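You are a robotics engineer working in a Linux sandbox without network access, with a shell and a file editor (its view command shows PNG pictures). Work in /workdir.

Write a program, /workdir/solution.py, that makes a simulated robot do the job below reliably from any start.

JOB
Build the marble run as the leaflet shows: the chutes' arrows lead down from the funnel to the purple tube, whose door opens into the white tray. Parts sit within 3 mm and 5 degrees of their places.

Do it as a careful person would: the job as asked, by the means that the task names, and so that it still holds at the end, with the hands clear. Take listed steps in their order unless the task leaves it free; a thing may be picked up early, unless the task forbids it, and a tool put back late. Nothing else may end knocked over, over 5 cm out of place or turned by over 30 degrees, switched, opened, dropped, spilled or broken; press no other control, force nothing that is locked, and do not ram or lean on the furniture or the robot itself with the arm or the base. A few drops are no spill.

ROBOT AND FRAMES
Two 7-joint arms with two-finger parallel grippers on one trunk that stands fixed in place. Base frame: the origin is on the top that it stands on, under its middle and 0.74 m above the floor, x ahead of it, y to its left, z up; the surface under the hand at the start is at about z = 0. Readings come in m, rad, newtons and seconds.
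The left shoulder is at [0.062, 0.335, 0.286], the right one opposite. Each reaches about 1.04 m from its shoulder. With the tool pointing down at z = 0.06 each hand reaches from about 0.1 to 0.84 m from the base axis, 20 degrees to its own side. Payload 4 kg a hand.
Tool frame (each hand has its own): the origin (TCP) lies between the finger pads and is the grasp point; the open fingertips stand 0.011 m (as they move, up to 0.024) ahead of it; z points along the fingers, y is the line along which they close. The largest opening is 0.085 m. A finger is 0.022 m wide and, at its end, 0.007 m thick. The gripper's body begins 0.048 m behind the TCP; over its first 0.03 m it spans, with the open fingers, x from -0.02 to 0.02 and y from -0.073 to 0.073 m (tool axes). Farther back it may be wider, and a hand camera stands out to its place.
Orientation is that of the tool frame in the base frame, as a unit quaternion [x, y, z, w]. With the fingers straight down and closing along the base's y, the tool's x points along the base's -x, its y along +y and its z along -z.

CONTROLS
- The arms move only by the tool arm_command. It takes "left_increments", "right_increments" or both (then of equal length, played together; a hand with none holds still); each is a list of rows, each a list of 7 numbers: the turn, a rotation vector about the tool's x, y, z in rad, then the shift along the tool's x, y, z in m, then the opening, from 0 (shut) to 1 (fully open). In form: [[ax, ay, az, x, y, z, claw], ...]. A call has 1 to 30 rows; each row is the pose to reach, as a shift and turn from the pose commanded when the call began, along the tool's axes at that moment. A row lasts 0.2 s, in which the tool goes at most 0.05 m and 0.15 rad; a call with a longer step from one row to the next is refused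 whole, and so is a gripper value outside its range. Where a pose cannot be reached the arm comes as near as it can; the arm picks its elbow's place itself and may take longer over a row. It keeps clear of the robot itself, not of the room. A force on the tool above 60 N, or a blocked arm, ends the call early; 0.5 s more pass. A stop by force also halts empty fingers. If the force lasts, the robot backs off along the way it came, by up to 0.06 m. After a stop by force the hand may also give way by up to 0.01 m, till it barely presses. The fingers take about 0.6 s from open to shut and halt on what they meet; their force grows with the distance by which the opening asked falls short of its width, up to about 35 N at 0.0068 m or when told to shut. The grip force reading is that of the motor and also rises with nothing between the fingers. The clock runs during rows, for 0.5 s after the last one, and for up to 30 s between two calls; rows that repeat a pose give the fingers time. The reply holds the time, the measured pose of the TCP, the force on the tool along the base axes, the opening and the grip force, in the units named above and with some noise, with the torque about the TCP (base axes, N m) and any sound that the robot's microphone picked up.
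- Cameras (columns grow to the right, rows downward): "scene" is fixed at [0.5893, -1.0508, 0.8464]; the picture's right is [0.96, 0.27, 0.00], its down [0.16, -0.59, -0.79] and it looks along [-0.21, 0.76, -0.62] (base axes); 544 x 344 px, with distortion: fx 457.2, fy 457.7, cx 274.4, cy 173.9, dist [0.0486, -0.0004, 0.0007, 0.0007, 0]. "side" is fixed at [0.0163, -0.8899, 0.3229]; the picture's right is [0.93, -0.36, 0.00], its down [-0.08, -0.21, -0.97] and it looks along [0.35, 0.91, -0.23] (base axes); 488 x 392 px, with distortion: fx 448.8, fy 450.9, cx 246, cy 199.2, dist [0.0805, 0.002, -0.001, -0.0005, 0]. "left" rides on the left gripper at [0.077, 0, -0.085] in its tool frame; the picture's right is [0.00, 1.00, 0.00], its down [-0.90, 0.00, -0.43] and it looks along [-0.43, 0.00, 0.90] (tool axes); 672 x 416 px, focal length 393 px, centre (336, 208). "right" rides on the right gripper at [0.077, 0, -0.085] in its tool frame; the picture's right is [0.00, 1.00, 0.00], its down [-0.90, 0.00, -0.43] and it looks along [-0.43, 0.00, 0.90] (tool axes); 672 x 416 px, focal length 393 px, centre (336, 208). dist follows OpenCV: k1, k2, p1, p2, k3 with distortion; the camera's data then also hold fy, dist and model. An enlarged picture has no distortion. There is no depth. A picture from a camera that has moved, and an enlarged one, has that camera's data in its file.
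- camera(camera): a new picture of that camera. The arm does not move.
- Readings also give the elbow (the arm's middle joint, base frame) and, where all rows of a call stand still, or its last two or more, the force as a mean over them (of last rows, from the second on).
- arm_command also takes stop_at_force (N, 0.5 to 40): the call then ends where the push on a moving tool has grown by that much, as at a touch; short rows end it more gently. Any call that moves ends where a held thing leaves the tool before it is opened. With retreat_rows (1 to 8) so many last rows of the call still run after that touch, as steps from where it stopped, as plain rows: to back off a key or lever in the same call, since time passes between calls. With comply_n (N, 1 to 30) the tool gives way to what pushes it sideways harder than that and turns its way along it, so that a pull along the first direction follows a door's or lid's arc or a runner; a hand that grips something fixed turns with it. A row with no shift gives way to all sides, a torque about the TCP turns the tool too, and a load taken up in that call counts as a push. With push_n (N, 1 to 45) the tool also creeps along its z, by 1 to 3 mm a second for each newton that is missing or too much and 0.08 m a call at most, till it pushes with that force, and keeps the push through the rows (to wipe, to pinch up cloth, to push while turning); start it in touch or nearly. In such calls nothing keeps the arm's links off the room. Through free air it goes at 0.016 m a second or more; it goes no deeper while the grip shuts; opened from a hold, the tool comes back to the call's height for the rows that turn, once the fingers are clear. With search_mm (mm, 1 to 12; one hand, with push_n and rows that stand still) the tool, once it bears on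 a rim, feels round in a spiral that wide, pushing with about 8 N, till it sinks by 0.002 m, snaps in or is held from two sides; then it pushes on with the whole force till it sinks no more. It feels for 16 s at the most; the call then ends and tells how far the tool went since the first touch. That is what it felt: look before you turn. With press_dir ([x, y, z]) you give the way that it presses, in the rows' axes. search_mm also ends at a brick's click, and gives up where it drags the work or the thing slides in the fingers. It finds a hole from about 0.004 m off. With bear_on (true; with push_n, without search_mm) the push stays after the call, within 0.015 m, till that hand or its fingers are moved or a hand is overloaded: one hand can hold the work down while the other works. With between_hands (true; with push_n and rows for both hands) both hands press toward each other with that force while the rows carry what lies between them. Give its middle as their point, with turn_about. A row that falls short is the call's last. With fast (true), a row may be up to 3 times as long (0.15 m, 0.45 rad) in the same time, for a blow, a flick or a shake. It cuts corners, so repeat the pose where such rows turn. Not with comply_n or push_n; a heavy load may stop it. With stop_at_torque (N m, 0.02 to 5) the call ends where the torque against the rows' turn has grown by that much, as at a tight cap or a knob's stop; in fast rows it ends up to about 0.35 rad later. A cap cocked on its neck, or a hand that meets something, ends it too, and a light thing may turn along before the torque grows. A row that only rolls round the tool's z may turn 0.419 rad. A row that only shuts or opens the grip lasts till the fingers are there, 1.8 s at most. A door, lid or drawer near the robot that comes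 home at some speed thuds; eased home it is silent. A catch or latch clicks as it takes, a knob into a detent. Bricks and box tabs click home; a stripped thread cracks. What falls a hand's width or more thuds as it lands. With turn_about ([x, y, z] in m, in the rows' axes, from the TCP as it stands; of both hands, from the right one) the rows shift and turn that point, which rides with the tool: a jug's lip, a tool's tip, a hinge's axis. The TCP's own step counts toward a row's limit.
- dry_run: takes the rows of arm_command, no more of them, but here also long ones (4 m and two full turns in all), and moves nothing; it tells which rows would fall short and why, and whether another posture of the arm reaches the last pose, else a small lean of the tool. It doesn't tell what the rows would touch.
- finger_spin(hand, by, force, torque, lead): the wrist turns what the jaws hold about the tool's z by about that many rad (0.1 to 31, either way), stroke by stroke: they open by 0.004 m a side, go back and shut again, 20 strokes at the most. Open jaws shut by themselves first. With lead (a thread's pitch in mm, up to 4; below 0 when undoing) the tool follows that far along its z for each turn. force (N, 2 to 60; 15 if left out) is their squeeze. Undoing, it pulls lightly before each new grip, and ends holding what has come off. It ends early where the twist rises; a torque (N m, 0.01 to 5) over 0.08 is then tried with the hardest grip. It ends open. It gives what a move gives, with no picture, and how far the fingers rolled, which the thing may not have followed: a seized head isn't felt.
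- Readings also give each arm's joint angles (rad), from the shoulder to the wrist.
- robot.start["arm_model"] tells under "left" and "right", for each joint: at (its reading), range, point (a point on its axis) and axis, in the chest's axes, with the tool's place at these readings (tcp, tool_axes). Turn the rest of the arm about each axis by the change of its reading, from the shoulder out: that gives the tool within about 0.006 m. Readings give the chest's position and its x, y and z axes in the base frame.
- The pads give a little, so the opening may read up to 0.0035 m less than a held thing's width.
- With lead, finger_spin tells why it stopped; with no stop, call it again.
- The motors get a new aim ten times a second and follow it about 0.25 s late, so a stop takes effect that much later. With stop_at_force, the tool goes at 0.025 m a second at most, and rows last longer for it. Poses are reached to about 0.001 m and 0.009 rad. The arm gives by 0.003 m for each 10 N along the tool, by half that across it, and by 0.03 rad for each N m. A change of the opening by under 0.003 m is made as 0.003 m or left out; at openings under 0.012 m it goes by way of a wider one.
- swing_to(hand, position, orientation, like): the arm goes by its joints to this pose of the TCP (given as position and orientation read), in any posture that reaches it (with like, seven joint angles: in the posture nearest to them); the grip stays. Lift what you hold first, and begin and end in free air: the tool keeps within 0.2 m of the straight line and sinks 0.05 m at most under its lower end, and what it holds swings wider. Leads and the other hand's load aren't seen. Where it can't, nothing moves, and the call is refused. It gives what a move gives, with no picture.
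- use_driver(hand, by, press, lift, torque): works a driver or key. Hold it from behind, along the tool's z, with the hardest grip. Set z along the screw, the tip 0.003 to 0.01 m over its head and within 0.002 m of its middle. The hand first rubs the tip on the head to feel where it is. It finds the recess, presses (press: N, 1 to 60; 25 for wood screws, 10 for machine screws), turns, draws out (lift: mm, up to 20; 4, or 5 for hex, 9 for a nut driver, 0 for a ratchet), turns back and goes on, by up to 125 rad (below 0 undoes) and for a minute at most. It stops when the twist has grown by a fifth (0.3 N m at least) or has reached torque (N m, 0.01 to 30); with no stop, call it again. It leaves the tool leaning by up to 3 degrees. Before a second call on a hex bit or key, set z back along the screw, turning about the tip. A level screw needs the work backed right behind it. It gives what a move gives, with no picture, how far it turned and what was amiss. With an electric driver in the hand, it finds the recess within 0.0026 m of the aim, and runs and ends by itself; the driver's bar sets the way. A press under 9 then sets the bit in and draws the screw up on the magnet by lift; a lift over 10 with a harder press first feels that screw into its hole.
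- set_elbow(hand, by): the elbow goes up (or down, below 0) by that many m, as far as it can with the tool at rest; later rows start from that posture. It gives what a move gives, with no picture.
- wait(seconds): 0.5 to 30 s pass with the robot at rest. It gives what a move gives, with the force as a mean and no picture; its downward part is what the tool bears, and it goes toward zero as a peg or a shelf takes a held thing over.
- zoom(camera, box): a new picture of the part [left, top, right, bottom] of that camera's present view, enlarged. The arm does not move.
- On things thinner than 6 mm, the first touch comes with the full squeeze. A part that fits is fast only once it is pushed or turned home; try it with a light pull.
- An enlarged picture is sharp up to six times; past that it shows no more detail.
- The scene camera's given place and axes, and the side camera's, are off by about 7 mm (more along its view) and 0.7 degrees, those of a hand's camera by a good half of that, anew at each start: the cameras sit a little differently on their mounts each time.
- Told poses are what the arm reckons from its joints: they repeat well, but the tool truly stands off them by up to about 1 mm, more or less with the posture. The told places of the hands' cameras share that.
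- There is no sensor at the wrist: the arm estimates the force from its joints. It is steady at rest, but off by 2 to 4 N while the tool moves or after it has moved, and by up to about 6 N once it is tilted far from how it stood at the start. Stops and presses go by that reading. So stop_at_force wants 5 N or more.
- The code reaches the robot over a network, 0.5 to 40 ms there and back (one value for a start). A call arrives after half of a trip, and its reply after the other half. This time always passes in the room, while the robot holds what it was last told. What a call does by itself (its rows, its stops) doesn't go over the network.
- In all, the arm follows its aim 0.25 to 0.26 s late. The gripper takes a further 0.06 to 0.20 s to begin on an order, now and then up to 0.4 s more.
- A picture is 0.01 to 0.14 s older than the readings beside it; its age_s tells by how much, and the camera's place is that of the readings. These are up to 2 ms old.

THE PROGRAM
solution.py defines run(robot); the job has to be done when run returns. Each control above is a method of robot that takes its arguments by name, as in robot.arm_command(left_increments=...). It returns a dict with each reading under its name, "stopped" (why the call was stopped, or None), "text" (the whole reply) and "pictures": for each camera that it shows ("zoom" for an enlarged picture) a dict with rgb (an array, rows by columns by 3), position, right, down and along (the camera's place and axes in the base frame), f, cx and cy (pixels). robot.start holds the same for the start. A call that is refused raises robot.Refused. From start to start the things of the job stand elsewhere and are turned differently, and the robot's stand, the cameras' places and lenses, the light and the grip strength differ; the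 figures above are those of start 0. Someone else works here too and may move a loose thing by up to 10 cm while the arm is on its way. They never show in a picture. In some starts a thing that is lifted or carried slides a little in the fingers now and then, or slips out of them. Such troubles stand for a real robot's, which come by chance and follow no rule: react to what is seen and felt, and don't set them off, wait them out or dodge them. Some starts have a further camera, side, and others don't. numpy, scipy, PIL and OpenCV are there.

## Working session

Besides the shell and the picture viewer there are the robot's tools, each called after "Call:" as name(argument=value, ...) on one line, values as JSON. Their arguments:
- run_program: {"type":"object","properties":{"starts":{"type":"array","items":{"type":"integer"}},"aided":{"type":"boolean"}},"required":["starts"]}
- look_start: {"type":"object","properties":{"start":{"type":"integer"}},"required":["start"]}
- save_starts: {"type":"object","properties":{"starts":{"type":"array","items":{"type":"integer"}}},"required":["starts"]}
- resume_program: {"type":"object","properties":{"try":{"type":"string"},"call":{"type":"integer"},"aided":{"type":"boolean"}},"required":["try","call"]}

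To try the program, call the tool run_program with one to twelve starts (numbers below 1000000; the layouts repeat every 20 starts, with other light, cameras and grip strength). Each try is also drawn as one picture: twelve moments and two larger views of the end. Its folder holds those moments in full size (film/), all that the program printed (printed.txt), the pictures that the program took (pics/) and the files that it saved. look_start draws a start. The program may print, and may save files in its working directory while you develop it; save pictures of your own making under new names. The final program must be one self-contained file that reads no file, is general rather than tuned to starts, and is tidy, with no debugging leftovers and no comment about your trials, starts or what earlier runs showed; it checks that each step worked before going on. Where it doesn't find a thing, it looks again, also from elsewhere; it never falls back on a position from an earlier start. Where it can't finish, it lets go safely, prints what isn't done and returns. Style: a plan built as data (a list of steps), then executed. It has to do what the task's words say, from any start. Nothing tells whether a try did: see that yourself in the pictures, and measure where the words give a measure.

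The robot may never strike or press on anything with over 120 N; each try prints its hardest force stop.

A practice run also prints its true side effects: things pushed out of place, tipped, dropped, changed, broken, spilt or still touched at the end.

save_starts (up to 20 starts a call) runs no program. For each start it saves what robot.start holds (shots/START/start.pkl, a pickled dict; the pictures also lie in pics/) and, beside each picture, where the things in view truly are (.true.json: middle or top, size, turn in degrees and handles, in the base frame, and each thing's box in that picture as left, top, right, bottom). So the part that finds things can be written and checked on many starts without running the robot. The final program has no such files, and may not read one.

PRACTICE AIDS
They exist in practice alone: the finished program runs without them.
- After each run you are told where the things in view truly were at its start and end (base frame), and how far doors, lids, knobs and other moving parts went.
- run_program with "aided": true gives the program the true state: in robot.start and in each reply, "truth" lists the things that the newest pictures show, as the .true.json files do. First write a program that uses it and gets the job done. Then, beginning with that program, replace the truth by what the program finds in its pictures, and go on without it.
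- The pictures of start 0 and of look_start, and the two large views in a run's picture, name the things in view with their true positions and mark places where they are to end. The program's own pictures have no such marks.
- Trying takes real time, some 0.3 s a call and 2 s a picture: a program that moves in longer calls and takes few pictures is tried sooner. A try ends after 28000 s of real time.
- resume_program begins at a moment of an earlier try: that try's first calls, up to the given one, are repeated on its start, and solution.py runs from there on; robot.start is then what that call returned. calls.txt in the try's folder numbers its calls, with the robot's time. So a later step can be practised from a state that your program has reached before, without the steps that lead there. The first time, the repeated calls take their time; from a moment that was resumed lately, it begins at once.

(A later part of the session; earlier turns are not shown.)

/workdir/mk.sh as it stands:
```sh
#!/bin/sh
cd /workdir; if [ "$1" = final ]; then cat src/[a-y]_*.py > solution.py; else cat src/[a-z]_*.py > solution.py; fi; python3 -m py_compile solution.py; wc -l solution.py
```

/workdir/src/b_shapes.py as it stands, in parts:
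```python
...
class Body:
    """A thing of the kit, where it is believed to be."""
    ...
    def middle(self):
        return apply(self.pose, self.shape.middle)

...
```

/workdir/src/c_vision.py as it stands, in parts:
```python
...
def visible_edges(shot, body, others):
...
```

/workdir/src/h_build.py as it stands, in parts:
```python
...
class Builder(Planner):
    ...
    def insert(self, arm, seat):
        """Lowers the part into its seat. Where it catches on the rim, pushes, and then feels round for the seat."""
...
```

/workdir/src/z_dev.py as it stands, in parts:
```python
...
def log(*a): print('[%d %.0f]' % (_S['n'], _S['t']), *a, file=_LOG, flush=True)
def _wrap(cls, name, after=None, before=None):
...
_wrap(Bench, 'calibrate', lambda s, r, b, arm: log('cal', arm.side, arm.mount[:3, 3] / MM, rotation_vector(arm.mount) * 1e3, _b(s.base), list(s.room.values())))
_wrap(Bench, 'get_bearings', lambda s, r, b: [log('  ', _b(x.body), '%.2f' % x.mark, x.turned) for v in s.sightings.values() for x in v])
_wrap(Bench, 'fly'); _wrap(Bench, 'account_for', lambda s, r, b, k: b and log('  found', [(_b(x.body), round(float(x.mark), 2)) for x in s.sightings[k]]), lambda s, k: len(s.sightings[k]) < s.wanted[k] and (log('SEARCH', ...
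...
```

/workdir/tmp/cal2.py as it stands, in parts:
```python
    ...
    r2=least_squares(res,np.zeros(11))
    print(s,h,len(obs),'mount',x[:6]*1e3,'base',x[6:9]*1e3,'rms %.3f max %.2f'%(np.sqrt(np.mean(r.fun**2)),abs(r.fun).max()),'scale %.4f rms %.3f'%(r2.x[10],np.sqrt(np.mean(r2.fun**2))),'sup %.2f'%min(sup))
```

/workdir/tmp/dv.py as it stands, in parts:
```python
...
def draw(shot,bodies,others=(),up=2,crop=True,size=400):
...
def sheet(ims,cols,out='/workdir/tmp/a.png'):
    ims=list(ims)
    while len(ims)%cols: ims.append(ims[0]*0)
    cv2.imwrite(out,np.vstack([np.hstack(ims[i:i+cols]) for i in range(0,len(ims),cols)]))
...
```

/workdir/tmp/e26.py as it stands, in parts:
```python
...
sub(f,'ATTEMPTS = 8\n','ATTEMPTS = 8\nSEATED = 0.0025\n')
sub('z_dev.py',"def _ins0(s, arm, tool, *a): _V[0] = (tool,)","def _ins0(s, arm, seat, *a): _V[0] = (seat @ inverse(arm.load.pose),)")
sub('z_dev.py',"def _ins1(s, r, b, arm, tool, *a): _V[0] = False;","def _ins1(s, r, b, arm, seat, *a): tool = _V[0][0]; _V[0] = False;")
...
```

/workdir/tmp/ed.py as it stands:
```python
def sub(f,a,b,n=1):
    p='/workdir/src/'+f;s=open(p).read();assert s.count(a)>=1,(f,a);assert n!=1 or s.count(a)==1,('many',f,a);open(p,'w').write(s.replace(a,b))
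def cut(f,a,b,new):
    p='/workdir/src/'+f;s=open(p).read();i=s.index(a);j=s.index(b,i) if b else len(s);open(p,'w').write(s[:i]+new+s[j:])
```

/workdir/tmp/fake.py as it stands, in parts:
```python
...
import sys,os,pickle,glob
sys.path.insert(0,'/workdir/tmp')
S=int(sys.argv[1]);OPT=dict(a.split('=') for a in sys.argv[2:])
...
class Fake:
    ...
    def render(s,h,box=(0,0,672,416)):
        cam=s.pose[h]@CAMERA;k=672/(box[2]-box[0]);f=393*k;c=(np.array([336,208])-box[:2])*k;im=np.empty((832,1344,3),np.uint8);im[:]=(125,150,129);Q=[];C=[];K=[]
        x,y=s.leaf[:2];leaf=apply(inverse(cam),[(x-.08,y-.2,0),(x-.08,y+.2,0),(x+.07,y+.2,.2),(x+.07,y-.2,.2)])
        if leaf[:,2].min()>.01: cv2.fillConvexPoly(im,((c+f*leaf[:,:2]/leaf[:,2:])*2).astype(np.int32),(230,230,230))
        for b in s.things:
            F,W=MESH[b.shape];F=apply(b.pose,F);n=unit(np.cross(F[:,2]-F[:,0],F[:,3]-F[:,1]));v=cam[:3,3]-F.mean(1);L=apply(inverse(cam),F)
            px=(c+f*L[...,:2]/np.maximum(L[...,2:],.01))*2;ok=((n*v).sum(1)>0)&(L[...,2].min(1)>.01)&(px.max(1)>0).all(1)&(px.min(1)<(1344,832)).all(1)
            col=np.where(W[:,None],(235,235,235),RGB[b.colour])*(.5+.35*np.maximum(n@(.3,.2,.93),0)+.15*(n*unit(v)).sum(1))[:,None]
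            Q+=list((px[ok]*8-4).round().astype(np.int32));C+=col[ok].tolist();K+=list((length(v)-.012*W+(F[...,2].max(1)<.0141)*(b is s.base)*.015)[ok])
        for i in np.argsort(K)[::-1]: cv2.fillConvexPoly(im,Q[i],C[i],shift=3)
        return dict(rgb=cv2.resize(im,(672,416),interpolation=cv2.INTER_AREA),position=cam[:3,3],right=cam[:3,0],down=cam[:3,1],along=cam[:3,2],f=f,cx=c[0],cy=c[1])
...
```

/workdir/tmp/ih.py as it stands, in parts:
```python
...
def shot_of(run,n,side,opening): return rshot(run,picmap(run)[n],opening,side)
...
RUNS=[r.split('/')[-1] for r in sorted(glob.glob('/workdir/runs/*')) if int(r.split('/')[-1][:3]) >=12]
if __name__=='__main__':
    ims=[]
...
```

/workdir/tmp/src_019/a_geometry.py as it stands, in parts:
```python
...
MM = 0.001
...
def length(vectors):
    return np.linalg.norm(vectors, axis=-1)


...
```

```bash
cd /workdir && cat > tmp/e1.py <<'EOF'
import sys; sys.path.insert(0,'/workdir/tmp')
from ed import *
sub('z_dev.py','''_wrap(Bench, 'get_bearings\'''','''_ls = least_squares
def least_squares(*a, **k):
    r = _ls(*a, **k); log('RAYS', (len(r.fun) - 9) // 3, 'max %.2f' % length(r.fun[:-9].reshape(-1, 3)).max()); return r
_wrap(Bench, 'get_bearings\'''')
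EOF
python3 tmp/e1.py && ./mk.sh; sed -i 's/\*(.5+.35\*np.maximum/*(.5+.12*(b is s.base)*(F[...,2].min(1)>.02)+.35*np.maximum/' tmp/fake.py
timeout 560 python3 -u tmp/fake.py 2 p=0.5 near=0.2 > tmp/f1.txt 2>&1; cat tmp/f0.txt; echo; tail -40 tmp/f1.txt;  grep -E "TROUBLE|STRAY|ROOM|DOOR|END|RAYS" tmp/fk2/log.txt | cut -c1-150 | tail -50
```

```text
1909 solution.py
Trying again, as the door did not face the tray.
Trying again, as the door did not face the tray.
Trying again, as the door did not face the tray.
   fell yellow tube [279.1 117.8  22. ] lean 180 on base [ -60. -123.   22.]
Trying again, as the yellow tube does not sit in its place.
Trying again, as the seat of the yellow tube is not where it was.
   fell yellow tube [418.5  40.8  32. ] lean 90 on base [47. -6. 32.]
Trying again, as the yellow tube does not sit in its place.
The marble run is built.
END [('blu', 0, 70, 112), ('gre', -28, 23, 76), ('ora', 27, 23, 148), ('pin', 55, 70, 181), ('pin', 0, -25, 217), ('pur', 0, -25, 40), ('red', -28, 23, 184), ('tea', -55, 70, 217), ('yel', -55, 70, 40), ('yel', 55, 70, 40), ('yel', 55, 70, 76), ('yel', -55, 70, 148), ('yel', 0, -25, 112)]

   fell purple tube [ 407.3 -328.3   18. ] lean 90 on base [200.  26.  18.]
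Trying again, as the right arm stopped on its way: the held thing left the tool.
   HIT {'hand-green chute'} t 140
   HIT {'hand-green chute'} t 142
   HIT {'hand-green chute'} t 142
   HIT {'hand-green chute'} t 143
   fell blue chute [ 410.9 -161.5   44.3] lean 10 on base [34. 36. 44.]
Trying again, as the right arm stopped on its way: the held thing left the tool.
   fell orange chute [402.1 -65.1  36. ] lean 0 on base [-63.  30.  36.]
Trying again, as the orange chute does not sit in its place.
   fell yellow tube [443.9 -28.8  30. ] lean 90 on base [-98.  73.  30.]
Trying again, as the right arm stopped on its way: the held thing left the tool.
   fell yellow tube [ 377.4 -169.7   37.8] lean 9 on base [41.  2. 38.]
Trying again, as the yellow tube does not sit in its place.
   fell red chute [273.3 -15.8  24.1] lean 90 on base [-117.  -97.   24.]
Trying again, as the right arm stopped on its way: the held thing left the tool.
   fell red chute [ 452.1 -185.6   36. ] lean 180 on base [59. 76. 36.]
Trying again, as the left arm stopped on its way: the held thing left the tool.
   fell orange chute [ 387.9 -112.2   36. ] lean 0 on base [-16.  14.  36.]
Trying again, as the orange chute does not sit in its place.
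   fell green chute [249.5 -83.3  39.7] lean 89 on base [ -50. -123.   40.]
Trying again, as the right arm stopped on its way: the held thing left the tool.
   fell blue chute [238.4  53.2  36.7] lean 167 on base [-187. -129.   37.]
Trying again, as the right arm stopped on its way: the held thing left the tool.
   fell blue chute [201.3 102.8  22. ] lean 180 on base [-238. -164.   22.]
Trying again, as the right arm stopped on its way: the held thing left the tool.
[30 25] RAYS 15 max 0.06
[43 46] RAYS 15 max 0.11
[62 72] TROUBLE fly the right arm stopped on its way: the held thing left the tool
[91 101] STRAY purple tube [ 407.3 -328.1   18.3] yaw 36.4 lean 89.7 0.81 spot [ 408.4 -327.2   20.4]
[143 169]   DOOR 0.8
[156 182] TROUBLE fly the right arm stopped on its way: the held thing left the tool
[208 232]   DOOR 0.8
[246 275] TROUBLE fly the right arm stopped on its way: the held thing left the tool
[274 305] STRAY blue chute [ 410.9 -161.5   44.5] yaw -151.4 lean 9.7 0.94 spot [ 394.44 -170.44   40.89]
[344 389] TROUBLE insert the orange chute left the fingers over its seat
[353 400] TROUBLE advance the orange chute does not sit in its place
[380 428] STRAY orange chute [402.1 -65.   36.2] yaw -89.2 lean 0.1 0.97 spot [398.22 -19.78  32.67]
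[380 428] ROOM orange chute [402.1 -65.   36.2] yaw -89.2 lean 0.1
[391 439] ROOM orange chute [402.1 -65.   36.2] yaw -89.2 lean 0.1
[402 453] ROOM orange chute [402.1 -65.   36.2] yaw -89.2 lean 0.1
[413 466] ROOM orange chute [402.1 -65.   36.2] yaw -89.2 lean 0.1
[463 526]   DOOR 0.8
[476 538] TROUBLE fly the right arm stopped on its way: the held thing left the tool
[505 569] STRAY yellow tube [443.8 -28.7  30.2] yaw -99.3 lean 89.7 0.82 spot [443.33 -28.46  29.03]
[531 600] TROUBLE fly the right arm stopped on its way: the held thing left the tool
[540 610] TROUBLE advance the yellow tube does not sit in its place
[566 635] STRAY yellow tube [ 377.4 -169.7   37.9] yaw -97.7 lean 8.8 0.98 spot [ 376.76 -170.     36.82]
[721 804] TROUBLE fly the right arm stopped on its way: the held thing left the tool
[748 832] STRAY red chute [273.3 -15.9  24.4] yaw 42.9 lean 89.9 0.73 spot [274.94 -15.82  23.06]
[788 876] TROUBLE fly the left arm stopped on its way: the held thing left the tool
[815 904] STRAY red chute [ 452.1 -185.7   36.1] yaw -33.9 lean 179.9 0.92 spot [ 488.   -210.44   31.56]
[815 904] ROOM red chute [ 452.1 -185.7   36.1] yaw -33.9 lean 179.9
[826 916] ROOM red chute [ 452.1 -185.7   36.1] yaw -33.9 lean 179.9
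[837 928] ROOM red chute [ 452.1 -185.7   36.1] yaw -33.9 lean 179.9
[848 940] ROOM red chute [ 452.1 -185.7   36.1] yaw -33.9 lean 179.9
[859 952] ROOM red chute [ 452.1 -185.7   36.1] yaw -33.9 lean 179.9
[940 1052] TROUBLE insert the orange chute left the fingers over its seat
[948 1063] TROUBLE advance the orange chute does not sit in its place
[974 1088] STRAY orange chute [ 387.8 -112.2   36.1] yaw -62.6 lean 0.1 0.96 spot [363.71 -65.14  39.14]
[974 1088] ROOM orange chute [ 387.8 -112.2   36.1] yaw -62.6 lean 0.1
[985 1099] ROOM orange chute [ 387.8 -112.2   36.1] yaw -62.6 lean 0.1
[996 1112] ROOM orange chute [ 387.8 -112.2   36.1] yaw -62.6 lean 0.1
[1007 1126] ROOM orange chute [ 387.8 -112.2   36.1] yaw -62.6 lean 0.1
[1014 1134] TROUBLE fly the right arm stopped on its way: the held thing left the tool
[1040 1161] STRAY green chute [249.5 -83.4  40. ] yaw 4.3 lean 88.3 0.75 spot [264.06 -82.32  30.17]
[1079 1202]   DOOR 0.9
[1115 1245] TROUBLE fly the right arm stopped on its way: the held thing left the tool
[1143 1273] STRAY blue chute [238.4  53.3  36.8] yaw 98.5 lean 166.7 0.91 spot [239.28  35.88  28.82]
[1201 1353] TROUBLE fly the right arm stopped on its way: the held thing left the tool
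```

```bash
cd /workdir && awk -F'[] []' '$3>=100 && $3<=150' tmp/fk2/log.txt | grep -v "fit \|best" | cut -c1-170; grep -m3 "green chute" tmp/fk2/log.txt
```

```text
[91 101] STRAY purple tube [ 407.3 -328.1   18.3] yaw 36.4 lean 89.7 0.81 spot [ 408.4 -327.2   20.4]
[91 101]   found [('purple tube [ 407.3 -328.1   18.3] yaw 36.4 lean 89.7', 0.75)]
[93 102] pick right cost 2.04 yaw 126 tilt -0 via w 36 tip [ 1.  3. 30.]
[96 106] picked w 0.03579999999999978
[98 110]   load [-30.22   0.08  20.59] [57.3  -0.01] SLID
[102 115] PUT purple tube [325.2 245.3  18. ] yaw 112.7 lean 90.0 tilt 0
[102 115] ===== Step(kind='purple tube', level=0, columns=('tray',))
[106 123] inspect left purple tube [325.2 245.3  18. ] yaw 112.7 lean 90.0 -> ('purple tube [325.1 245.5  18. ] yaw -67.4 lean 90.0', [0.84])
[110 131] pick right cost 3.53 yaw 23 tilt 45 via w 36 tip [ 0. -7. 20.]
[113 134] picked w 0.03579999999999978
[115 138]   load [19.85 -0.05 32.21] [-40.67  -0.01] SLID
[119 143] PUT purple tube [302.2 119.   22. ] yaw -135.8 lean 0.0 tilt -45
[119 143] ===== Step(kind='purple tube', level=0, columns=('tray',))
[121 146] inspect right purple tube [302.2 119.   22. ] yaw -135.8 lean 0.0 -> ('purple tube [301.6 119.3  22. ] yaw -136.5 lean 0.0', [0.97])
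[125 149]   seat [-0.01 -0.    0.07]
[43 46]    green chute [402.9 131.1  22. ] yaw -90.0 lean 0.0 0.95 True
[184 207] ===== Step(kind='green chute', level=1, columns=('left', 'tray'))
[186 209] inspect right green chute [403. 131.  22.] yaw -89.9 lean 0.0 -> ('green chute [403. 131.  22.] yaw -90.0 lean 0.0', [0.98])
```

Call:
run_program(starts=[120,121,123,125,128,130])

```text
start 120: the program ran to its end; ended at 1322 s after 639 calls; force stops 0; side effects: none; picture: runs/021_start120/film.png
truly, at the start (base frame, m): marble run base middle [0.354, -0.013, 0.015], turned -96.0 degrees; purple exit tube middle [0.337, -0.223, 0.022], turned 144.0 degrees; yellow tube middle [0.283, -0.387, 0.022], turned 30.0 degrees; yellow tube middle [0.247, -0.245, 0.022], turned 3.0 degrees; yellow tube middle [0.292, -0.314, 0.022], turned 137.0 degrees; yellow tube middle [0.183, -0.36, 0.022], turned -132.0 degrees; yellow tube middle [0.429, -0.398, 0.022], turned -126.0 degrees; green chute middle [0.365, 0.195, 0.022], turned -77.0 degrees; blue chute middle [0.136, 0.105, 0.022], turned -79.0 degrees; orange chute middle [0.443, 0.214, 0.022], turned 88.0 degrees; red chute middle [0.124, -0.13, 0.022], turned -45.0 degrees; teal funnel middle [0.508, -0.338, 0.019], turned -16.0 degrees; pink turret roof middle [0.401, -0.284, 0.019], turned 21.0 degrees; pink turret roof middle [0.438, -0.223, 0.019], turned -100.0 degrees; marble run leaflet middle [0.654, -0.004, 0.133], turned -93.0 degrees; jupiter ball middle [0.421, -0.475, 0.052], turned -170.0 degrees
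truly, at the end (base frame, m): marble run base middle [0.353, -0.012, 0.015], turned -96.0 degrees; purple exit tube middle [0.327, 0.199, 0.018], turned 14.0 degrees; yellow tube middle [0.283, -0.387, 0.022], turned 30.0 degrees; yellow tube middle [0.41, -0.019, 0.034], turned 26.0 degrees; yellow tube middle [0.378, -0.052, 0.034], turned -108.0 degrees; yellow tube middle [0.183, -0.36, 0.022], turned -132.0 degrees; yellow tube middle [0.429, -0.398, 0.022], turned -126.0 degrees; green chute middle [0.387, 0.324, 0.022], turned 28.0 degrees; blue chute middle [0.136, 0.105, 0.022], turned -79.0 degrees; orange chute middle [0.443, 0.214, 0.022], turned 88.0 degrees; red chute middle [0.124, -0.13, 0.022], turned -45.0 degrees; teal funnel middle [0.508, -0.338, 0.019], turned -16.0 degrees; pink turret roof middle [0.401, -0.284, 0.019], turned 21.0 degrees; pink turret roof middle [0.438, -0.223, 0.019], turned -100.0 degrees; jupiter ball middle [0.421, -0.475, 0.052], turned -170.0 degrees; venus ball middle [0.423, -0.537, 0.038], turned 110.0 degrees
Trying again, as the seat of the green chute is not where it was.
Trying again, as the seat of the green chute is not where it was.
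Trying again, as the purple tube does not sit in its place.
Trying again, as the right arm stopped on its way: the held thing left the tool.
Trying again, as the seat of the green chute is not where it was.
Trying again, as the yellow tube does not sit in its place.
Trying again, as the yellow tube is no longer where it was.
Trying again, as the yellow tube does not sit in its place.
Trying again, as the purple tube is no longer where it was.
Trying again, as no hand can take the purple tube where it is.
Trying again, as no hand can take the purple tube where it is.
Trying again, as no hand can take the purple tube where it is.
Trying again, as no hand can take the purple tube where it is.
Trying again, as no hand can take the purple tube where it is.
Trying again, as no hand can take the purple tube where it is.
Trying again, as no hand can take the purple tube where it is.
Trying again, as no hand can take the purple tube where it is.
Trying again, as no hand can take the purple tube where it is.
Trying again, as no hand can take the purple tube where it is.
Trying again, as no hand can take the purple tube where it is.
Giving up, as the purple tube has been tried too often.
Not done: the purple tube on level 1, over the tray socket.
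Not done: the yellow tube on level 1, over the left socket.
Not done: the green chute on level 2, over the left and tray socket.
Not done: the yellow tube on level 2, over the right socket.
Not done: the blue chute on level 3, over the right and left socket.
Not done: the yellow tube on level 3, over the tray socket.
Not done: the orange chute on level 4, over the tray and right socket.
Not done: the yellow tube on level 4, over the left socket.
Not done: the pink roof on level 5, over the right socket.
Not done: the red chute on level 5, over the left and tray socket.
Not done: the pink roof on level 6, over the tray socket.
Not done: the teal funnel on level 6, over the left socket.

start 121: the program ran to its end; ended at 1076 s after 610 calls; force stops 0; side effects: none; picture: runs/021_start121/film.png
truly, at the start (base frame, m): marble run base middle [0.387, -0.061, 0.015], turned -85.0 degrees; purple exit tube middle [0.264, -0.388, 0.022], turned 153.0 degrees; yellow tube middle [0.202, -0.241, 0.022], turned -6.0 degrees; yellow tube middle [0.374, -0.347, 0.022], turned -41.0 degrees; yellow tube middle [0.293, -0.289, 0.022], turned 161.0 degrees; yellow tube middle [0.335, -0.192, 0.022], turned -76.0 degrees; yellow tube middle [0.437, -0.271, 0.022], turned 157.0 degrees; green chute middle [0.192, -0.019, 0.022], turned 82.0 degrees; blue chute middle [0.152, 0.147, 0.022], turned -103.0 degrees; orange chute middle [0.442, 0.198, 0.022], turned 71.0 degrees; red chute middle [0.307, 0.185, 0.022], turned 60.0 degrees; teal funnel middle [0.144, -0.157, 0.019], turned -21.0 degrees; pink turret roof middle [0.516, -0.446, 0.019], turned -163.0 degrees; pink turret roof middle [0.416, -0.205, 0.019], turned -114.0 degrees; marble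 run leaflet middle [0.658, -0.049, 0.133], turned -93.0 degrees; jupiter ball middle [0.421, -0.525, 0.052], turned -170.0 degrees
truly, at the end (base frame, m): marble run base middle [0.387, -0.061, 0.015], turned -85.0 degrees; purple exit tube middle [0.362, -0.063, 0.04], turned -175.0 degrees; yellow tube middle [0.461, -0.11, 0.076], turned -3.0 degrees; yellow tube middle [0.362, -0.064, 0.112], turned 60.0 degrees; yellow tube middle [0.451, 0.0, 0.148], turned 32.0 degrees; yellow tube middle [0.462, -0.11, 0.04], turned -69.0 degrees; yellow tube middle [0.452, 0.0, 0.04], turned -167.0 degrees; green chute middle [0.407, -0.032, 0.076], turned -145.0 degrees; blue chute middle [0.457, -0.055, 0.112], turned 95.0 degrees; orange chute middle [0.412, -0.087, 0.148], turned -25.0 degrees; red chute middle [0.406, -0.032, 0.184], turned -144.0 degrees; teal funnel middle [0.451, 0.0, 0.217], turned 149.0 degrees; pink turret roof middle [0.362, -0.064, 0.217], turned -97.0 degrees; pink turret roof middle [0.462, -0.11, 0.181], turned -94.0 degrees; jupiter ball middle [0.421, -0.525, 0.052], turned -170.0 degrees; venus ball middle [0.423, -0.587, 0.038], turned 110.0 degrees
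Trying again, as the left arm stopped on its way: the held thing left the tool.
Trying again, as the yellow tube does not sit in its place.
Trying again, as the left arm stopped on its way: the held thing left the tool.
Trying again, as the left arm stopped on its way: the held thing left the tool.
Trying again, as the left arm stopped on its way: the held thing left the tool.
The marble run is built.

start 123: the program ran to its end; ended at 1191 s after 654 calls; force stops 0; side effects: none; picture: runs/021_start123/film.png
truly, at the start (base frame, m): marble run base middle [0.403, 0.073, 0.015], turned -85.0 degrees; purple exit tube middle [0.414, -0.21, 0.022], turned 9.0 degrees; yellow tube middle [0.53, -0.104, 0.022], turned 79.0 degrees; yellow tube middle [0.252, -0.185, 0.022], turned -93.0 degrees; yellow tube middle [0.393, -0.271, 0.022], turned -94.0 degrees; yellow tube middle [0.311, -0.188, 0.022], turned -13.0 degrees; yellow tube middle [0.304, -0.104, 0.022], turned -158.0 degrees; green chute middle [0.402, 0.35, 0.022], turned 80.0 degrees; blue chute middle [0.182, 0.104, 0.022], turned -86.0 degrees; orange chute middle [0.498, 0.301, 0.022], turned 102.0 degrees; red chute middle [0.201, 0.286, 0.022], turned -96.0 degrees; teal funnel middle [0.126, -0.219, 0.019], turned -4.0 degrees; pink turret roof middle [0.383, -0.114, 0.019], turned 88.0 degrees; pink turret roof middle [0.542, -0.274, 0.019], turned -95.0 degrees; marble run leaflet middle [0.674, 0.12, 0.133], turned -87.0 degrees; jupiter ball middle [0.421, -0.375, 0.052], turned -170.0 degrees
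truly, at the end (base frame, m): marble run base middle [0.403, 0.073, 0.015], turned -85.0 degrees; purple exit tube middle [0.378, 0.071, 0.04], turned -175.0 degrees; yellow tube middle [0.478, 0.025, 0.04], turned 92.0 degrees; yellow tube middle [0.468, 0.134, 0.148], turned -43.0 degrees; yellow tube middle [0.378, 0.071, 0.112], turned -60.0 degrees; yellow tube middle [0.478, 0.025, 0.076], turned 22.0 degrees; yellow tube middle [0.468, 0.134, 0.04], turned -124.0 degrees; green chute middle [0.423, 0.103, 0.076], turned -145.0 degrees; blue chute middle [0.473, 0.08, 0.112], turned 95.0 degrees; orange chute middle [0.428, 0.048, 0.148], turned -25.0 degrees; red chute middle [0.423, 0.102, 0.184], turned -145.0 degrees; teal funnel middle [0.468, 0.134, 0.217], turned 46.0 degrees; pink turret roof middle [0.478, 0.025, 0.181], turned 102.0 degrees; pink turret roof middle [0.378, 0.071, 0.217], turned -45.0 degrees; jupiter ball middle [0.421, -0.375, 0.052], turned -170.0 degrees; venus ball middle [0.423, -0.437, 0.038], turned 110.0 degrees
Trying again, as the yellow tube is no longer where it was.
Trying again, as the left arm stopped on its way: the held thing left the tool.
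Trying again, as the right arm stopped on its way: the held thing left the tool.
Trying again, as the red chute does not sit in its place.
Trying again, as the red chute does not sit in its place.
The marble run is built.

start 125: the program ran to its end; ended at 3476 s after 1612 calls; force stops 0; side effects: none; picture: runs/021_start125/film.png
truly, at the start (base frame, m): marble run base middle [0.286, 0.147, 0.015], turned -92.0 degrees; purple exit tube middle [0.251, -0.162, 0.022], turned 22.0 degrees; yellow tube middle [0.211, 0.292, 0.022], turned -44.0 degrees; yellow tube middle [0.117, 0.009, 0.022], turned 76.0 degrees; yellow tube middle [0.309, 0.019, 0.022], turned -175.0 degrees; yellow tube middle [0.204, -0.086, 0.022], turned 38.0 degrees; yellow tube middle [0.47, -0.198, 0.022], turned -107.0 degrees; green chute middle [0.312, 0.387, 0.022], turned -102.0 degrees; blue chute middle [0.168, 0.41, 0.022], turned -105.0 degrees; orange chute middle [0.393, 0.36, 0.022], turned 100.0 degrees; red chute middle [0.094, 0.133, 0.022], turned -89.0 degrees; teal funnel middle [0.095, -0.22, 0.019], turned -144.0 degrees; pink turret roof middle [0.377, -0.058, 0.019], turned 148.0 degrees; pink turret roof middle [0.247, -0.012, 0.019], turned -148.0 degrees; marble run leaflet middle [0.594, 0.198, 0.133], turned -87.0 degrees; blue marble middle [0.558, -0.13, 0.017], turned 90.0 degrees
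truly, at the end (base frame, m): marble run base middle [0.286, 0.145, 0.015], turned -93.0 degrees; purple exit tube middle [0.287, 0.31, 0.018], turned -118.0 degrees; yellow tube middle [0.193, -0.184, 0.022], turned -34.0 degrees; yellow tube middle [0.117, 0.009, 0.022], turned 76.0 degrees; yellow tube middle [0.193, -0.104, 0.022], turned -119.0 degrees; yellow tube middle [0.216, -0.026, 0.018], turned 42.0 degrees; yellow tube middle [0.493, 0.094, 0.041], turned -129.0 degrees; green chute middle [0.415, -0.144, 0.022], turned -179.0 degrees; blue chute middle [0.474, 0.077, 0.018], turned 98.0 degrees; orange chute middle [0.393, 0.36, 0.022], turned 100.0 degrees; red chute middle [0.094, 0.133, 0.022], turned -89.0 degrees; teal funnel middle [0.095, -0.22, 0.019], turned -144.0 degrees; pink turret roof middle [0.387, -0.047, 0.019], turned 145.0 degrees; pink turret roof middle [0.349, -0.014, 0.019], turned -132.0 degrees; solar system leaflet middle [0.607, -0.58, 0.133], turned -90.0 degrees; venus ball middle [0.373, -0.387, 0.038], turned 110.0 degrees
hing left the tool.
Trying again, as the blue chute is not plain to see where it was.
Trying again, as no hand can take the yellow tube off the tower.
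Trying again, as the left arm stopped on its way: the held thing left the tool.
Trying again, as no hand can take the yellow tube where it is.
Trying again, as the right arm stopped on its way: the held thing left the tool.
Trying again, as the blue chute is not plain to see where it was.
Trying again, as the left arm stopped on its way: the held thing left the tool.
Trying again, as the blue chute is not plain to see where it was.
Trying again, as the right arm stopped on its way: the held thing left the tool.
Trying again, as the green chute does not sit in its place.
Trying again, as the door did not face the tray.
Trying again, as the door did not face the tray.
Trying again, as the right arm stopped on its way: the held thing left the tool.
Trying again, as the purple tube does not sit in its place.
Trying again, as the yellow tube is no longer where it was.
Trying again, as the left arm stopped on its way: the held thing left the tool.
Trying again, as the right arm stopped on its way: the held thing left the tool.
Trying again, as no hand can take the purple tube where it is.
Trying again, as no hand can take the purple tube where it is.
Trying again, as no hand can take the purple tube where it is.
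Trying again, as no hand can take the purple tube where it is.
Trying again, as no hand can take the purple tube where it is.
Trying again, as no hand can take the purple tube where it is.
Trying again, as no hand can take the purple tube where it is.
Giving up, as the purple tube has been tried too often.
Not done: the purple tube on level 1, over the tray socket.
Not done: the yellow tube on level 1, over the left socket.
Not done: the yellow tube on level 1, over the right socket.
Not done: the green chute on level 2, over the left and tray socket.
Not done: the yellow tube on level 2, over the right socket.
Not done: the blue chute on level 3, over the right and left socket.
Not done: the yellow tube on level 3, over the tray socket.
Not done: the orange chute on level 4, over the tray and right socket.
Not done: the yellow tube on level 4, over the left socket.
Not done: the pink roof on level 5, over the right socket.
Not done: the red chute on level 5, over the left and tray socket.
Not done: the pink roof on level 6, over the tray socket.
Not done: the teal funnel on level 6, over the left socket.

start 128: the program ran to its end; ended at 1319 s after 736 calls; force stops 0; side effects: none; picture: runs/021_start128/film.png
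truly, at the start (base frame, m): marble run base middle [0.313, 0.025, 0.015], turned 178.0 degrees; purple exit tube middle [0.299, -0.177, 0.022], turned -73.0 degrees; yellow tube middle [0.225, -0.24, 0.022], turned 125.0 degrees; yellow tube middle [0.089, -0.006, 0.022], turned -107.0 degrees; yellow tube middle [0.391, -0.163, 0.022], turned 110.0 degrees; yellow tube middle [0.133, -0.106, 0.022], turned 76.0 degrees; yellow tube middle [0.448, -0.075, 0.022], turned -152.0 degrees; green chute middle [0.408, 0.346, 0.022], turned -82.0 degrees; blue chute middle [0.21, 0.299, 0.022], turned -139.0 degrees; orange chute middle [0.479, 0.139, 0.022], turned -93.0 degrees; red chute middle [0.34, 0.308, 0.022], turned 92.0 degrees; teal funnel middle [0.493, -0.283, 0.019], turned 27.0 degrees; pink turret roof middle [0.522, -0.02, 0.019], turned -25.0 degrees; pink turret roof middle [0.133, -0.236, 0.019], turned -1.0 degrees; jupiter ball middle [0.421, -0.375, 0.052], turned -170.0 degrees; green marble middle [0.608, -0.21, 0.017], turned 90.0 degrees
truly, at the end (base frame, m): marble run base middle [0.313, 0.026, 0.015], turned 178.0 degrees; purple exit tube middle [0.314, 0.051, 0.04], turned 88.0 degrees; yellow tube middle [0.315, 0.051, 0.112], turned 153.0 degrees; yellow tube middle [0.366, -0.047, 0.148], turned -94.0 degrees; yellow tube middle [0.365, -0.047, 0.04], turned 124.0 degrees; yellow tube middle [0.256, -0.042, 0.076], turned 89.0 degrees; yellow tube middle [0.255, -0.042, 0.04], turned 169.0 degrees; green chute middle [0.34, 0.002, 0.076], turned 118.0 degrees; blue chute middle [0.311, -0.045, 0.112], turned -2.0 degrees; orange chute middle [0.285, 0.004, 0.148], turned -122.0 degrees; red chute middle [0.34, 0.002, 0.184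], turned 117.0 degrees; teal funnel middle [0.366, -0.046, 0.217], turned 70.0 degrees; pink turret roof middle [0.256, -0.042, 0.181], turned -58.0 degrees; pink turret roof middle [0.315, 0.051, 0.217], turned 27.0 degrees; jupiter ball middle [0.421, -0.375, 0.052], turned -170.0 degrees; venus ball middle [0.423, -0.437, 0.038], turned 110.0 degrees
Trying again, as the left arm stopped on its way: the held thing left the tool.
Trying again, as the purple tube does not sit in its place.
Trying again, as the yellow tube does not sit in its place.
Trying again, as the yellow tube does not sit in its place.
Trying again, as the right arm stopped on its way: the held thing left the tool.
Trying again, as the right arm stopped on its way: the held thing left the tool.
The marble run is built.

start 130: the program ran to its end; ended at 1575 s after 809 calls; force stops 0; side effects: none; picture: runs/021_start130/film.png
truly, at the start (base frame, m): marble run base middle [0.403, 0.071, 0.015], turned -90.0 degrees; purple exit tube middle [0.159, -0.094, 0.022], turned 35.0 degrees; yellow tube middle [0.299, -0.212, 0.022], turned 107.0 degrees; yellow tube middle [0.467, -0.073, 0.022], turned 9.0 degrees; yellow tube middle [0.354, -0.112, 0.022], turned -145.0 degrees; yellow tube middle [0.392, -0.179, 0.022], turned 89.0 degrees; yellow tube middle [0.206, -0.207, 0.022], turned -40.0 degrees; green chute middle [0.394, 0.255, 0.022], turned -84.0 degrees; blue chute middle [0.091, 0.132, 0.022], turned 128.0 degrees; orange chute middle [0.474, 0.287, 0.022], turned 94.0 degrees; red chute middle [0.258, 0.252, 0.022], turned 93.0 degrees; teal funnel middle [0.112, 0.007, 0.019], turned -166.0 degrees; pink turret roof middle [0.249, -0.285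, 0.019], turned 39.0 degrees; pink turret roof middle [0.283, -0.137, 0.019], turned 18.0 degrees; jupiter ball middle [0.421, -0.375, 0.052], turned -170.0 degrees; red marble middle [0.608, -0.24, 0.017], turned 90.0 degrees
truly, at the end (base frame, m): marble run base middle [0.403, 0.071, 0.015], turned -90.0 degrees; purple exit tube middle [0.378, 0.071, 0.04], turned -178.0 degrees; yellow tube middle [0.378, 0.071, 0.112], turned 137.0 degrees; yellow tube middle [0.473, 0.016, 0.04], turned 9.0 degrees; yellow tube middle [0.473, 0.126, 0.04], turned -115.0 degrees; yellow tube middle [0.474, 0.016, 0.076], turned 106.0 degrees; yellow tube middle [0.473, 0.126, 0.148], turned 5.0 degrees; green chute middle [0.426, 0.098, 0.076], turned -150.0 degrees; blue chute middle [0.474, 0.071, 0.112], turned 90.0 degrees; orange chute middle [0.426, 0.043, 0.148], turned -30.0 degrees; red chute middle [0.426, 0.098, 0.184], turned -150.0 degrees; teal funnel middle [0.474, 0.126, 0.217], turned -152.0 degrees; pink turret roof middle [0.379, 0.07, 0.217], turned 51.0 degrees; pink turret roof middle [0.474, 0.016, 0.181], turned 47.0 degrees; jupiter ball middle [0.421, -0.375, 0.052], turned -170.0 degrees; venus ball middle [0.423, -0.437, 0.038], turned 110.0 degrees
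Trying again, as the left arm stopped on its way: the held thing left the tool.
Trying again, as the left arm stopped on its way: the held thing left the tool.
Trying again, as the right arm stopped on its way: the held thing left the tool.
Trying again, as the left arm stopped on its way: the held thing left the tool.
Trying again, as the right arm stopped on its way: the held thing left the tool.
Trying again, as the left arm stopped on its way: the held thing left the tool.
Trying again, as the pink roof does not sit in its place.
The marble run is built.
```

```bash
cd /workdir; grep -E "=====|TROUBLE|STRAY|ROOM|PUT|DROP|DOOR|pick |END|BASE|seat |CHECK|RAYS|INSERT" runs/021_start120/log.txt | sed -e "s/Step(kind=//" | cut -c1-150 | head -90
```

```text
[17 30] BASE True wooden base [351.1 -10.5  13. ] yaw -96.2 lean 0.0
[33 57] RAYS 15 max 0.22
[50 88] RAYS 15 max 0.17
[50 88] ===== 'purple tube', level=0, columns=('tray',))
[56 124]   seat [0.11 0.02 0.04]
[59 127] pick left cost 0.28 yaw -36 tilt 0 
[66 141]   INSERT [0.55 0.28 0.61]
[72 147]   CHECK [-0.02 -0.05 -0.48]
[77 156]   DOOR 2.4
[77 156] ===== 'yellow tube', level=0, columns=('left',))
[84 167]   seat [ 0.07 -0.12 -0.24]
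[86 171] pick left cost 0.17 yaw 165 tilt 0 
[95 186]   INSERT [-0.16 -0.08  0.56]
[101 192]   CHECK [0.12 0.1  0.22]
[101 192] ===== 'yellow tube', level=0, columns=('right',))
[108 201]   seat [ 0.01  0.29 -0.2 ]
[111 205] pick left cost 0.56 yaw 150 tilt 0 
[118 214] DROP yellow tube [0.4188, -0.0746, 0.0688]
[119 217]   INSERT [ 1.26 -0.05  0.28]
[125 224]   CHECK [-1.26  0.42 -0.05]
[125 224] ===== 'green chute', level=1, columns=('left', 'tray'))
[129 232]   seat None
[129 232] TROUBLE advance the seat of the green chute is not where it was
[145 252] BASE True wooden base [352.4 -11.1  13. ] yaw -96.0 lean 0.0
[145 252] ===== 'green chute', level=1, columns=('left', 'tray'))
[150 263]   seat None
[150 263] TROUBLE advance the seat of the green chute is not where it was
[166 283] BASE True wooden base [352.3 -10.9  13. ] yaw -96.0 lean 0.0
[168 286]   CHECK None
[171 293]   CHECK None
[171 293] TROUBLE recover the purple tube does not sit in its place
[173 296] ===== 'purple tube', level=0, columns=('tray',))
[200 353] STRAY purple tube [372.4 -35.6  33.5] yaw 43.9 lean 90.2 0.83 spot [371.88 -37.5   30.5 ]
[205 370] pick right cost 7.46 yaw -46 tilt -36 via w 36 tip [-0.  0. 30.]
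[217 392] PUT purple tube [ 346.8 -188.9   22. ] yaw 169.2 lean 0.0 tilt 54
[217 392] ===== 'purple tube', level=0, columns=('tray',))
[225 404]   seat [ 0.92 -0.58 -0.22]
[228 409] pick right cost 0.72 yaw 123 tilt 0 
[233 415] DROP purple tube [0.35, -0.0976, 0.1538]
[233 419] TROUBLE fly the right arm stopped on its way: the held thing left the tool
[236 422] ===== 'purple tube', level=0, columns=('tray',))
[261 474] STRAY purple tube [ 309.3 -256.    17.1] yaw 72.1 lean 90.5 0.83 spot [ 309.13 -254.35   21.04]
[268 494] pick left cost 4.19 yaw -17 tilt 45 via w 36 tip [ 6.  4. 20.]
[278 512] PUT purple tube [ 274.7 -188.3   22. ] yaw 157.6 lean 0.0 tilt -45
[278 512] ===== 'purple tube', level=0, columns=('tray',))
[297 546]   seat [-0.09 -0.77  0.26]
[301 553] pick left cost 0.33 yaw -149 tilt 0 
[311 572]   INSERT [0.18 0.12 1.14]
[317 579]   CHECK [ 0.03 -0.1   0.04]
[321 586]   DOOR 0.1
[321 586] ===== 'green chute', level=1, columns=('left', 'tray'))
[325 595]   seat None
[325 595] TROUBLE advance the seat of the green chute is not where it was
[341 614] BASE True wooden base [352.1 -10.7  13. ] yaw -95.9 lean 0.0
[344 619]   CHECK None
[347 626]   CHECK None
[347 626] TROUBLE recover the yellow tube does not sit in its place
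[349 629] ===== 'yellow tube', level=0, columns=('left',))
[377 690] STRAY yellow tube [320.7  95.   18.1] yaw 82.4 lean 89.7 0.88 spot [319.13  94.78  21.04]
[382 710] pick right cost 10.94 yaw 173 tilt -36 via w 36 tip [ 1. -2. 32.]
[393 730] PUT yellow tube [168.7 -51.7  22. ] yaw 53.6 lean 0.0 tilt 54
[393 730] ===== 'yellow tube', level=0, columns=('left',))
[399 739]   seat [ 1.22 -0.83 -0.02]
[401 742] TROUBLE advance the yellow tube is no longer where it was
[403 745] ===== 'yellow tube', level=0, columns=('left',))
[415 776]   seat [-0.24 -1.08  0.55]
[417 779] pick left cost 0.14 yaw -135 tilt 0 
[422 785] DROP yellow tube [0.4276, 0.0361, 0.0992]
[422 790] TROUBLE fly the left arm stopped on its way: the held thing left the tool
[427 794]   CHECK None
[430 802]   CHECK None
[430 802] TROUBLE advance the yellow tube does not sit in its place
[432 805] ===== 'yellow tube', level=0, columns=('left',))
[461 863] STRAY yellow tube [398.9 -25.   41.4] yaw 28.7 lean 93.4 0.23 spot [392.34 -36.91  31.62]
[477 894] STRAY yellow tube [410.2 -19.   34.1] yaw -154.5 lean 89.7 0.81 spot [416.67  -6.67  29.67]
[477 894] ROOM yellow tube [410.2 -19.   34.1] yaw -154.5 lean 89.7
[481 917] TROUBLE make_room the purple tube is no longer where it was
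[483 920] ===== 'purple tube', level=0, columns=('tray',))
[510 978] STRAY purple tube [334.  196.7  31.2] yaw -36.8 lean 152.4 0.45 spot [325.24 199.52  20.86]
[544 1049] STRAY purple tube [331.1 195.2  25. ] yaw -112.8 lean 38.6 0.46 spot [325.91 197.73  20.27]
[577 1126] STRAY purple tube [334.3 196.4  30.9] yaw 5.7 lean 151.4 0.45 spot [325.45 199.55  22.09]
[580 1137] ROOM purple tube [326.8 198.8  18. ] yaw -165.6 lean 90.0
[582 1150] pick left cost 1.30 yaw 14 tilt 0 via w 36 tip [55.  0. 33.]
[592 1169] PUT green chute [386.1 323.9  22. ] yaw 27.8 lean 0.0 tilt 0
[592 1169] ROOM purple tube [326.8 198.8  18. ] yaw -165.6 lean 90.0
[592 1169] TROUBLE make_room no hand can take the purple tube where it is
[594 1180] ===== 'purple tube', level=0, columns=('tray',))
[597 1185] ROOM purple tube [326.8 198.4  18. ] yaw -165.7 lean 90.0
[597 1185] TROUBLE make_room no hand can take the purple tube where it is
[599 1197] ===== 'purple tube', level=0, columns=('tray',))
```

```bash
cd /workdir && cat > tmp/st.py <<'EOF'
from ih import *
def load(f):
    run=f.split('/')[-2];tags,kind,spot,known,P,sup=pickle.load(open(f,'rb'))
    return [shot_of(run,n,side,w) for n,side,w in tags],kind,spot,[Body(k,p) for k,p in known],Body(kind,P),sup
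def tile(shots,b,known,text,size=220,n=2):
    o=sorted(shots,key=lambda s:-len(visible_edges(s,b,known)[0]))
    ims=[draw(s,[b],known,up=3,size=size) for s in (o[0],o[2],o[1],o[3],o[4])[:n]]
    cv2.putText(ims[0],text,(2,12),0,.42,(0,0,0),3);cv2.putText(ims[0],text,(2,12),0,.42,(255,255,255),1);return ims
def files(pat): return sorted(glob.glob('/workdir/runs/%s.pkl'%pat),key=lambda f:(f.split('/')[-2],int(f.split('_')[-1][:-4])))
if __name__=='__main__':
    ims=[];last=None
    for f in sum((files(a) for a in sys.argv[1:]),[]):
        P=pickle.load(open(f,'rb'))[4]
        if last is not None and length((P-last)[:3,3])<.003: continue
        last=P;shots,kind,spot,known,b,sup=load(f)
        ims+=tile(shots,b,known,'%s/%s %.2f l%.0f z%.0f'%(f.split('/')[-2][9:],f.split('_')[-1][:-4],sup,np.degrees(b.lean),b.middle[2]/MM),190)
    print(len(ims)//2);sheet(ims,10)
EOF
cd tmp && python3 st.py "021*/stray_*"
```

```text
40
```

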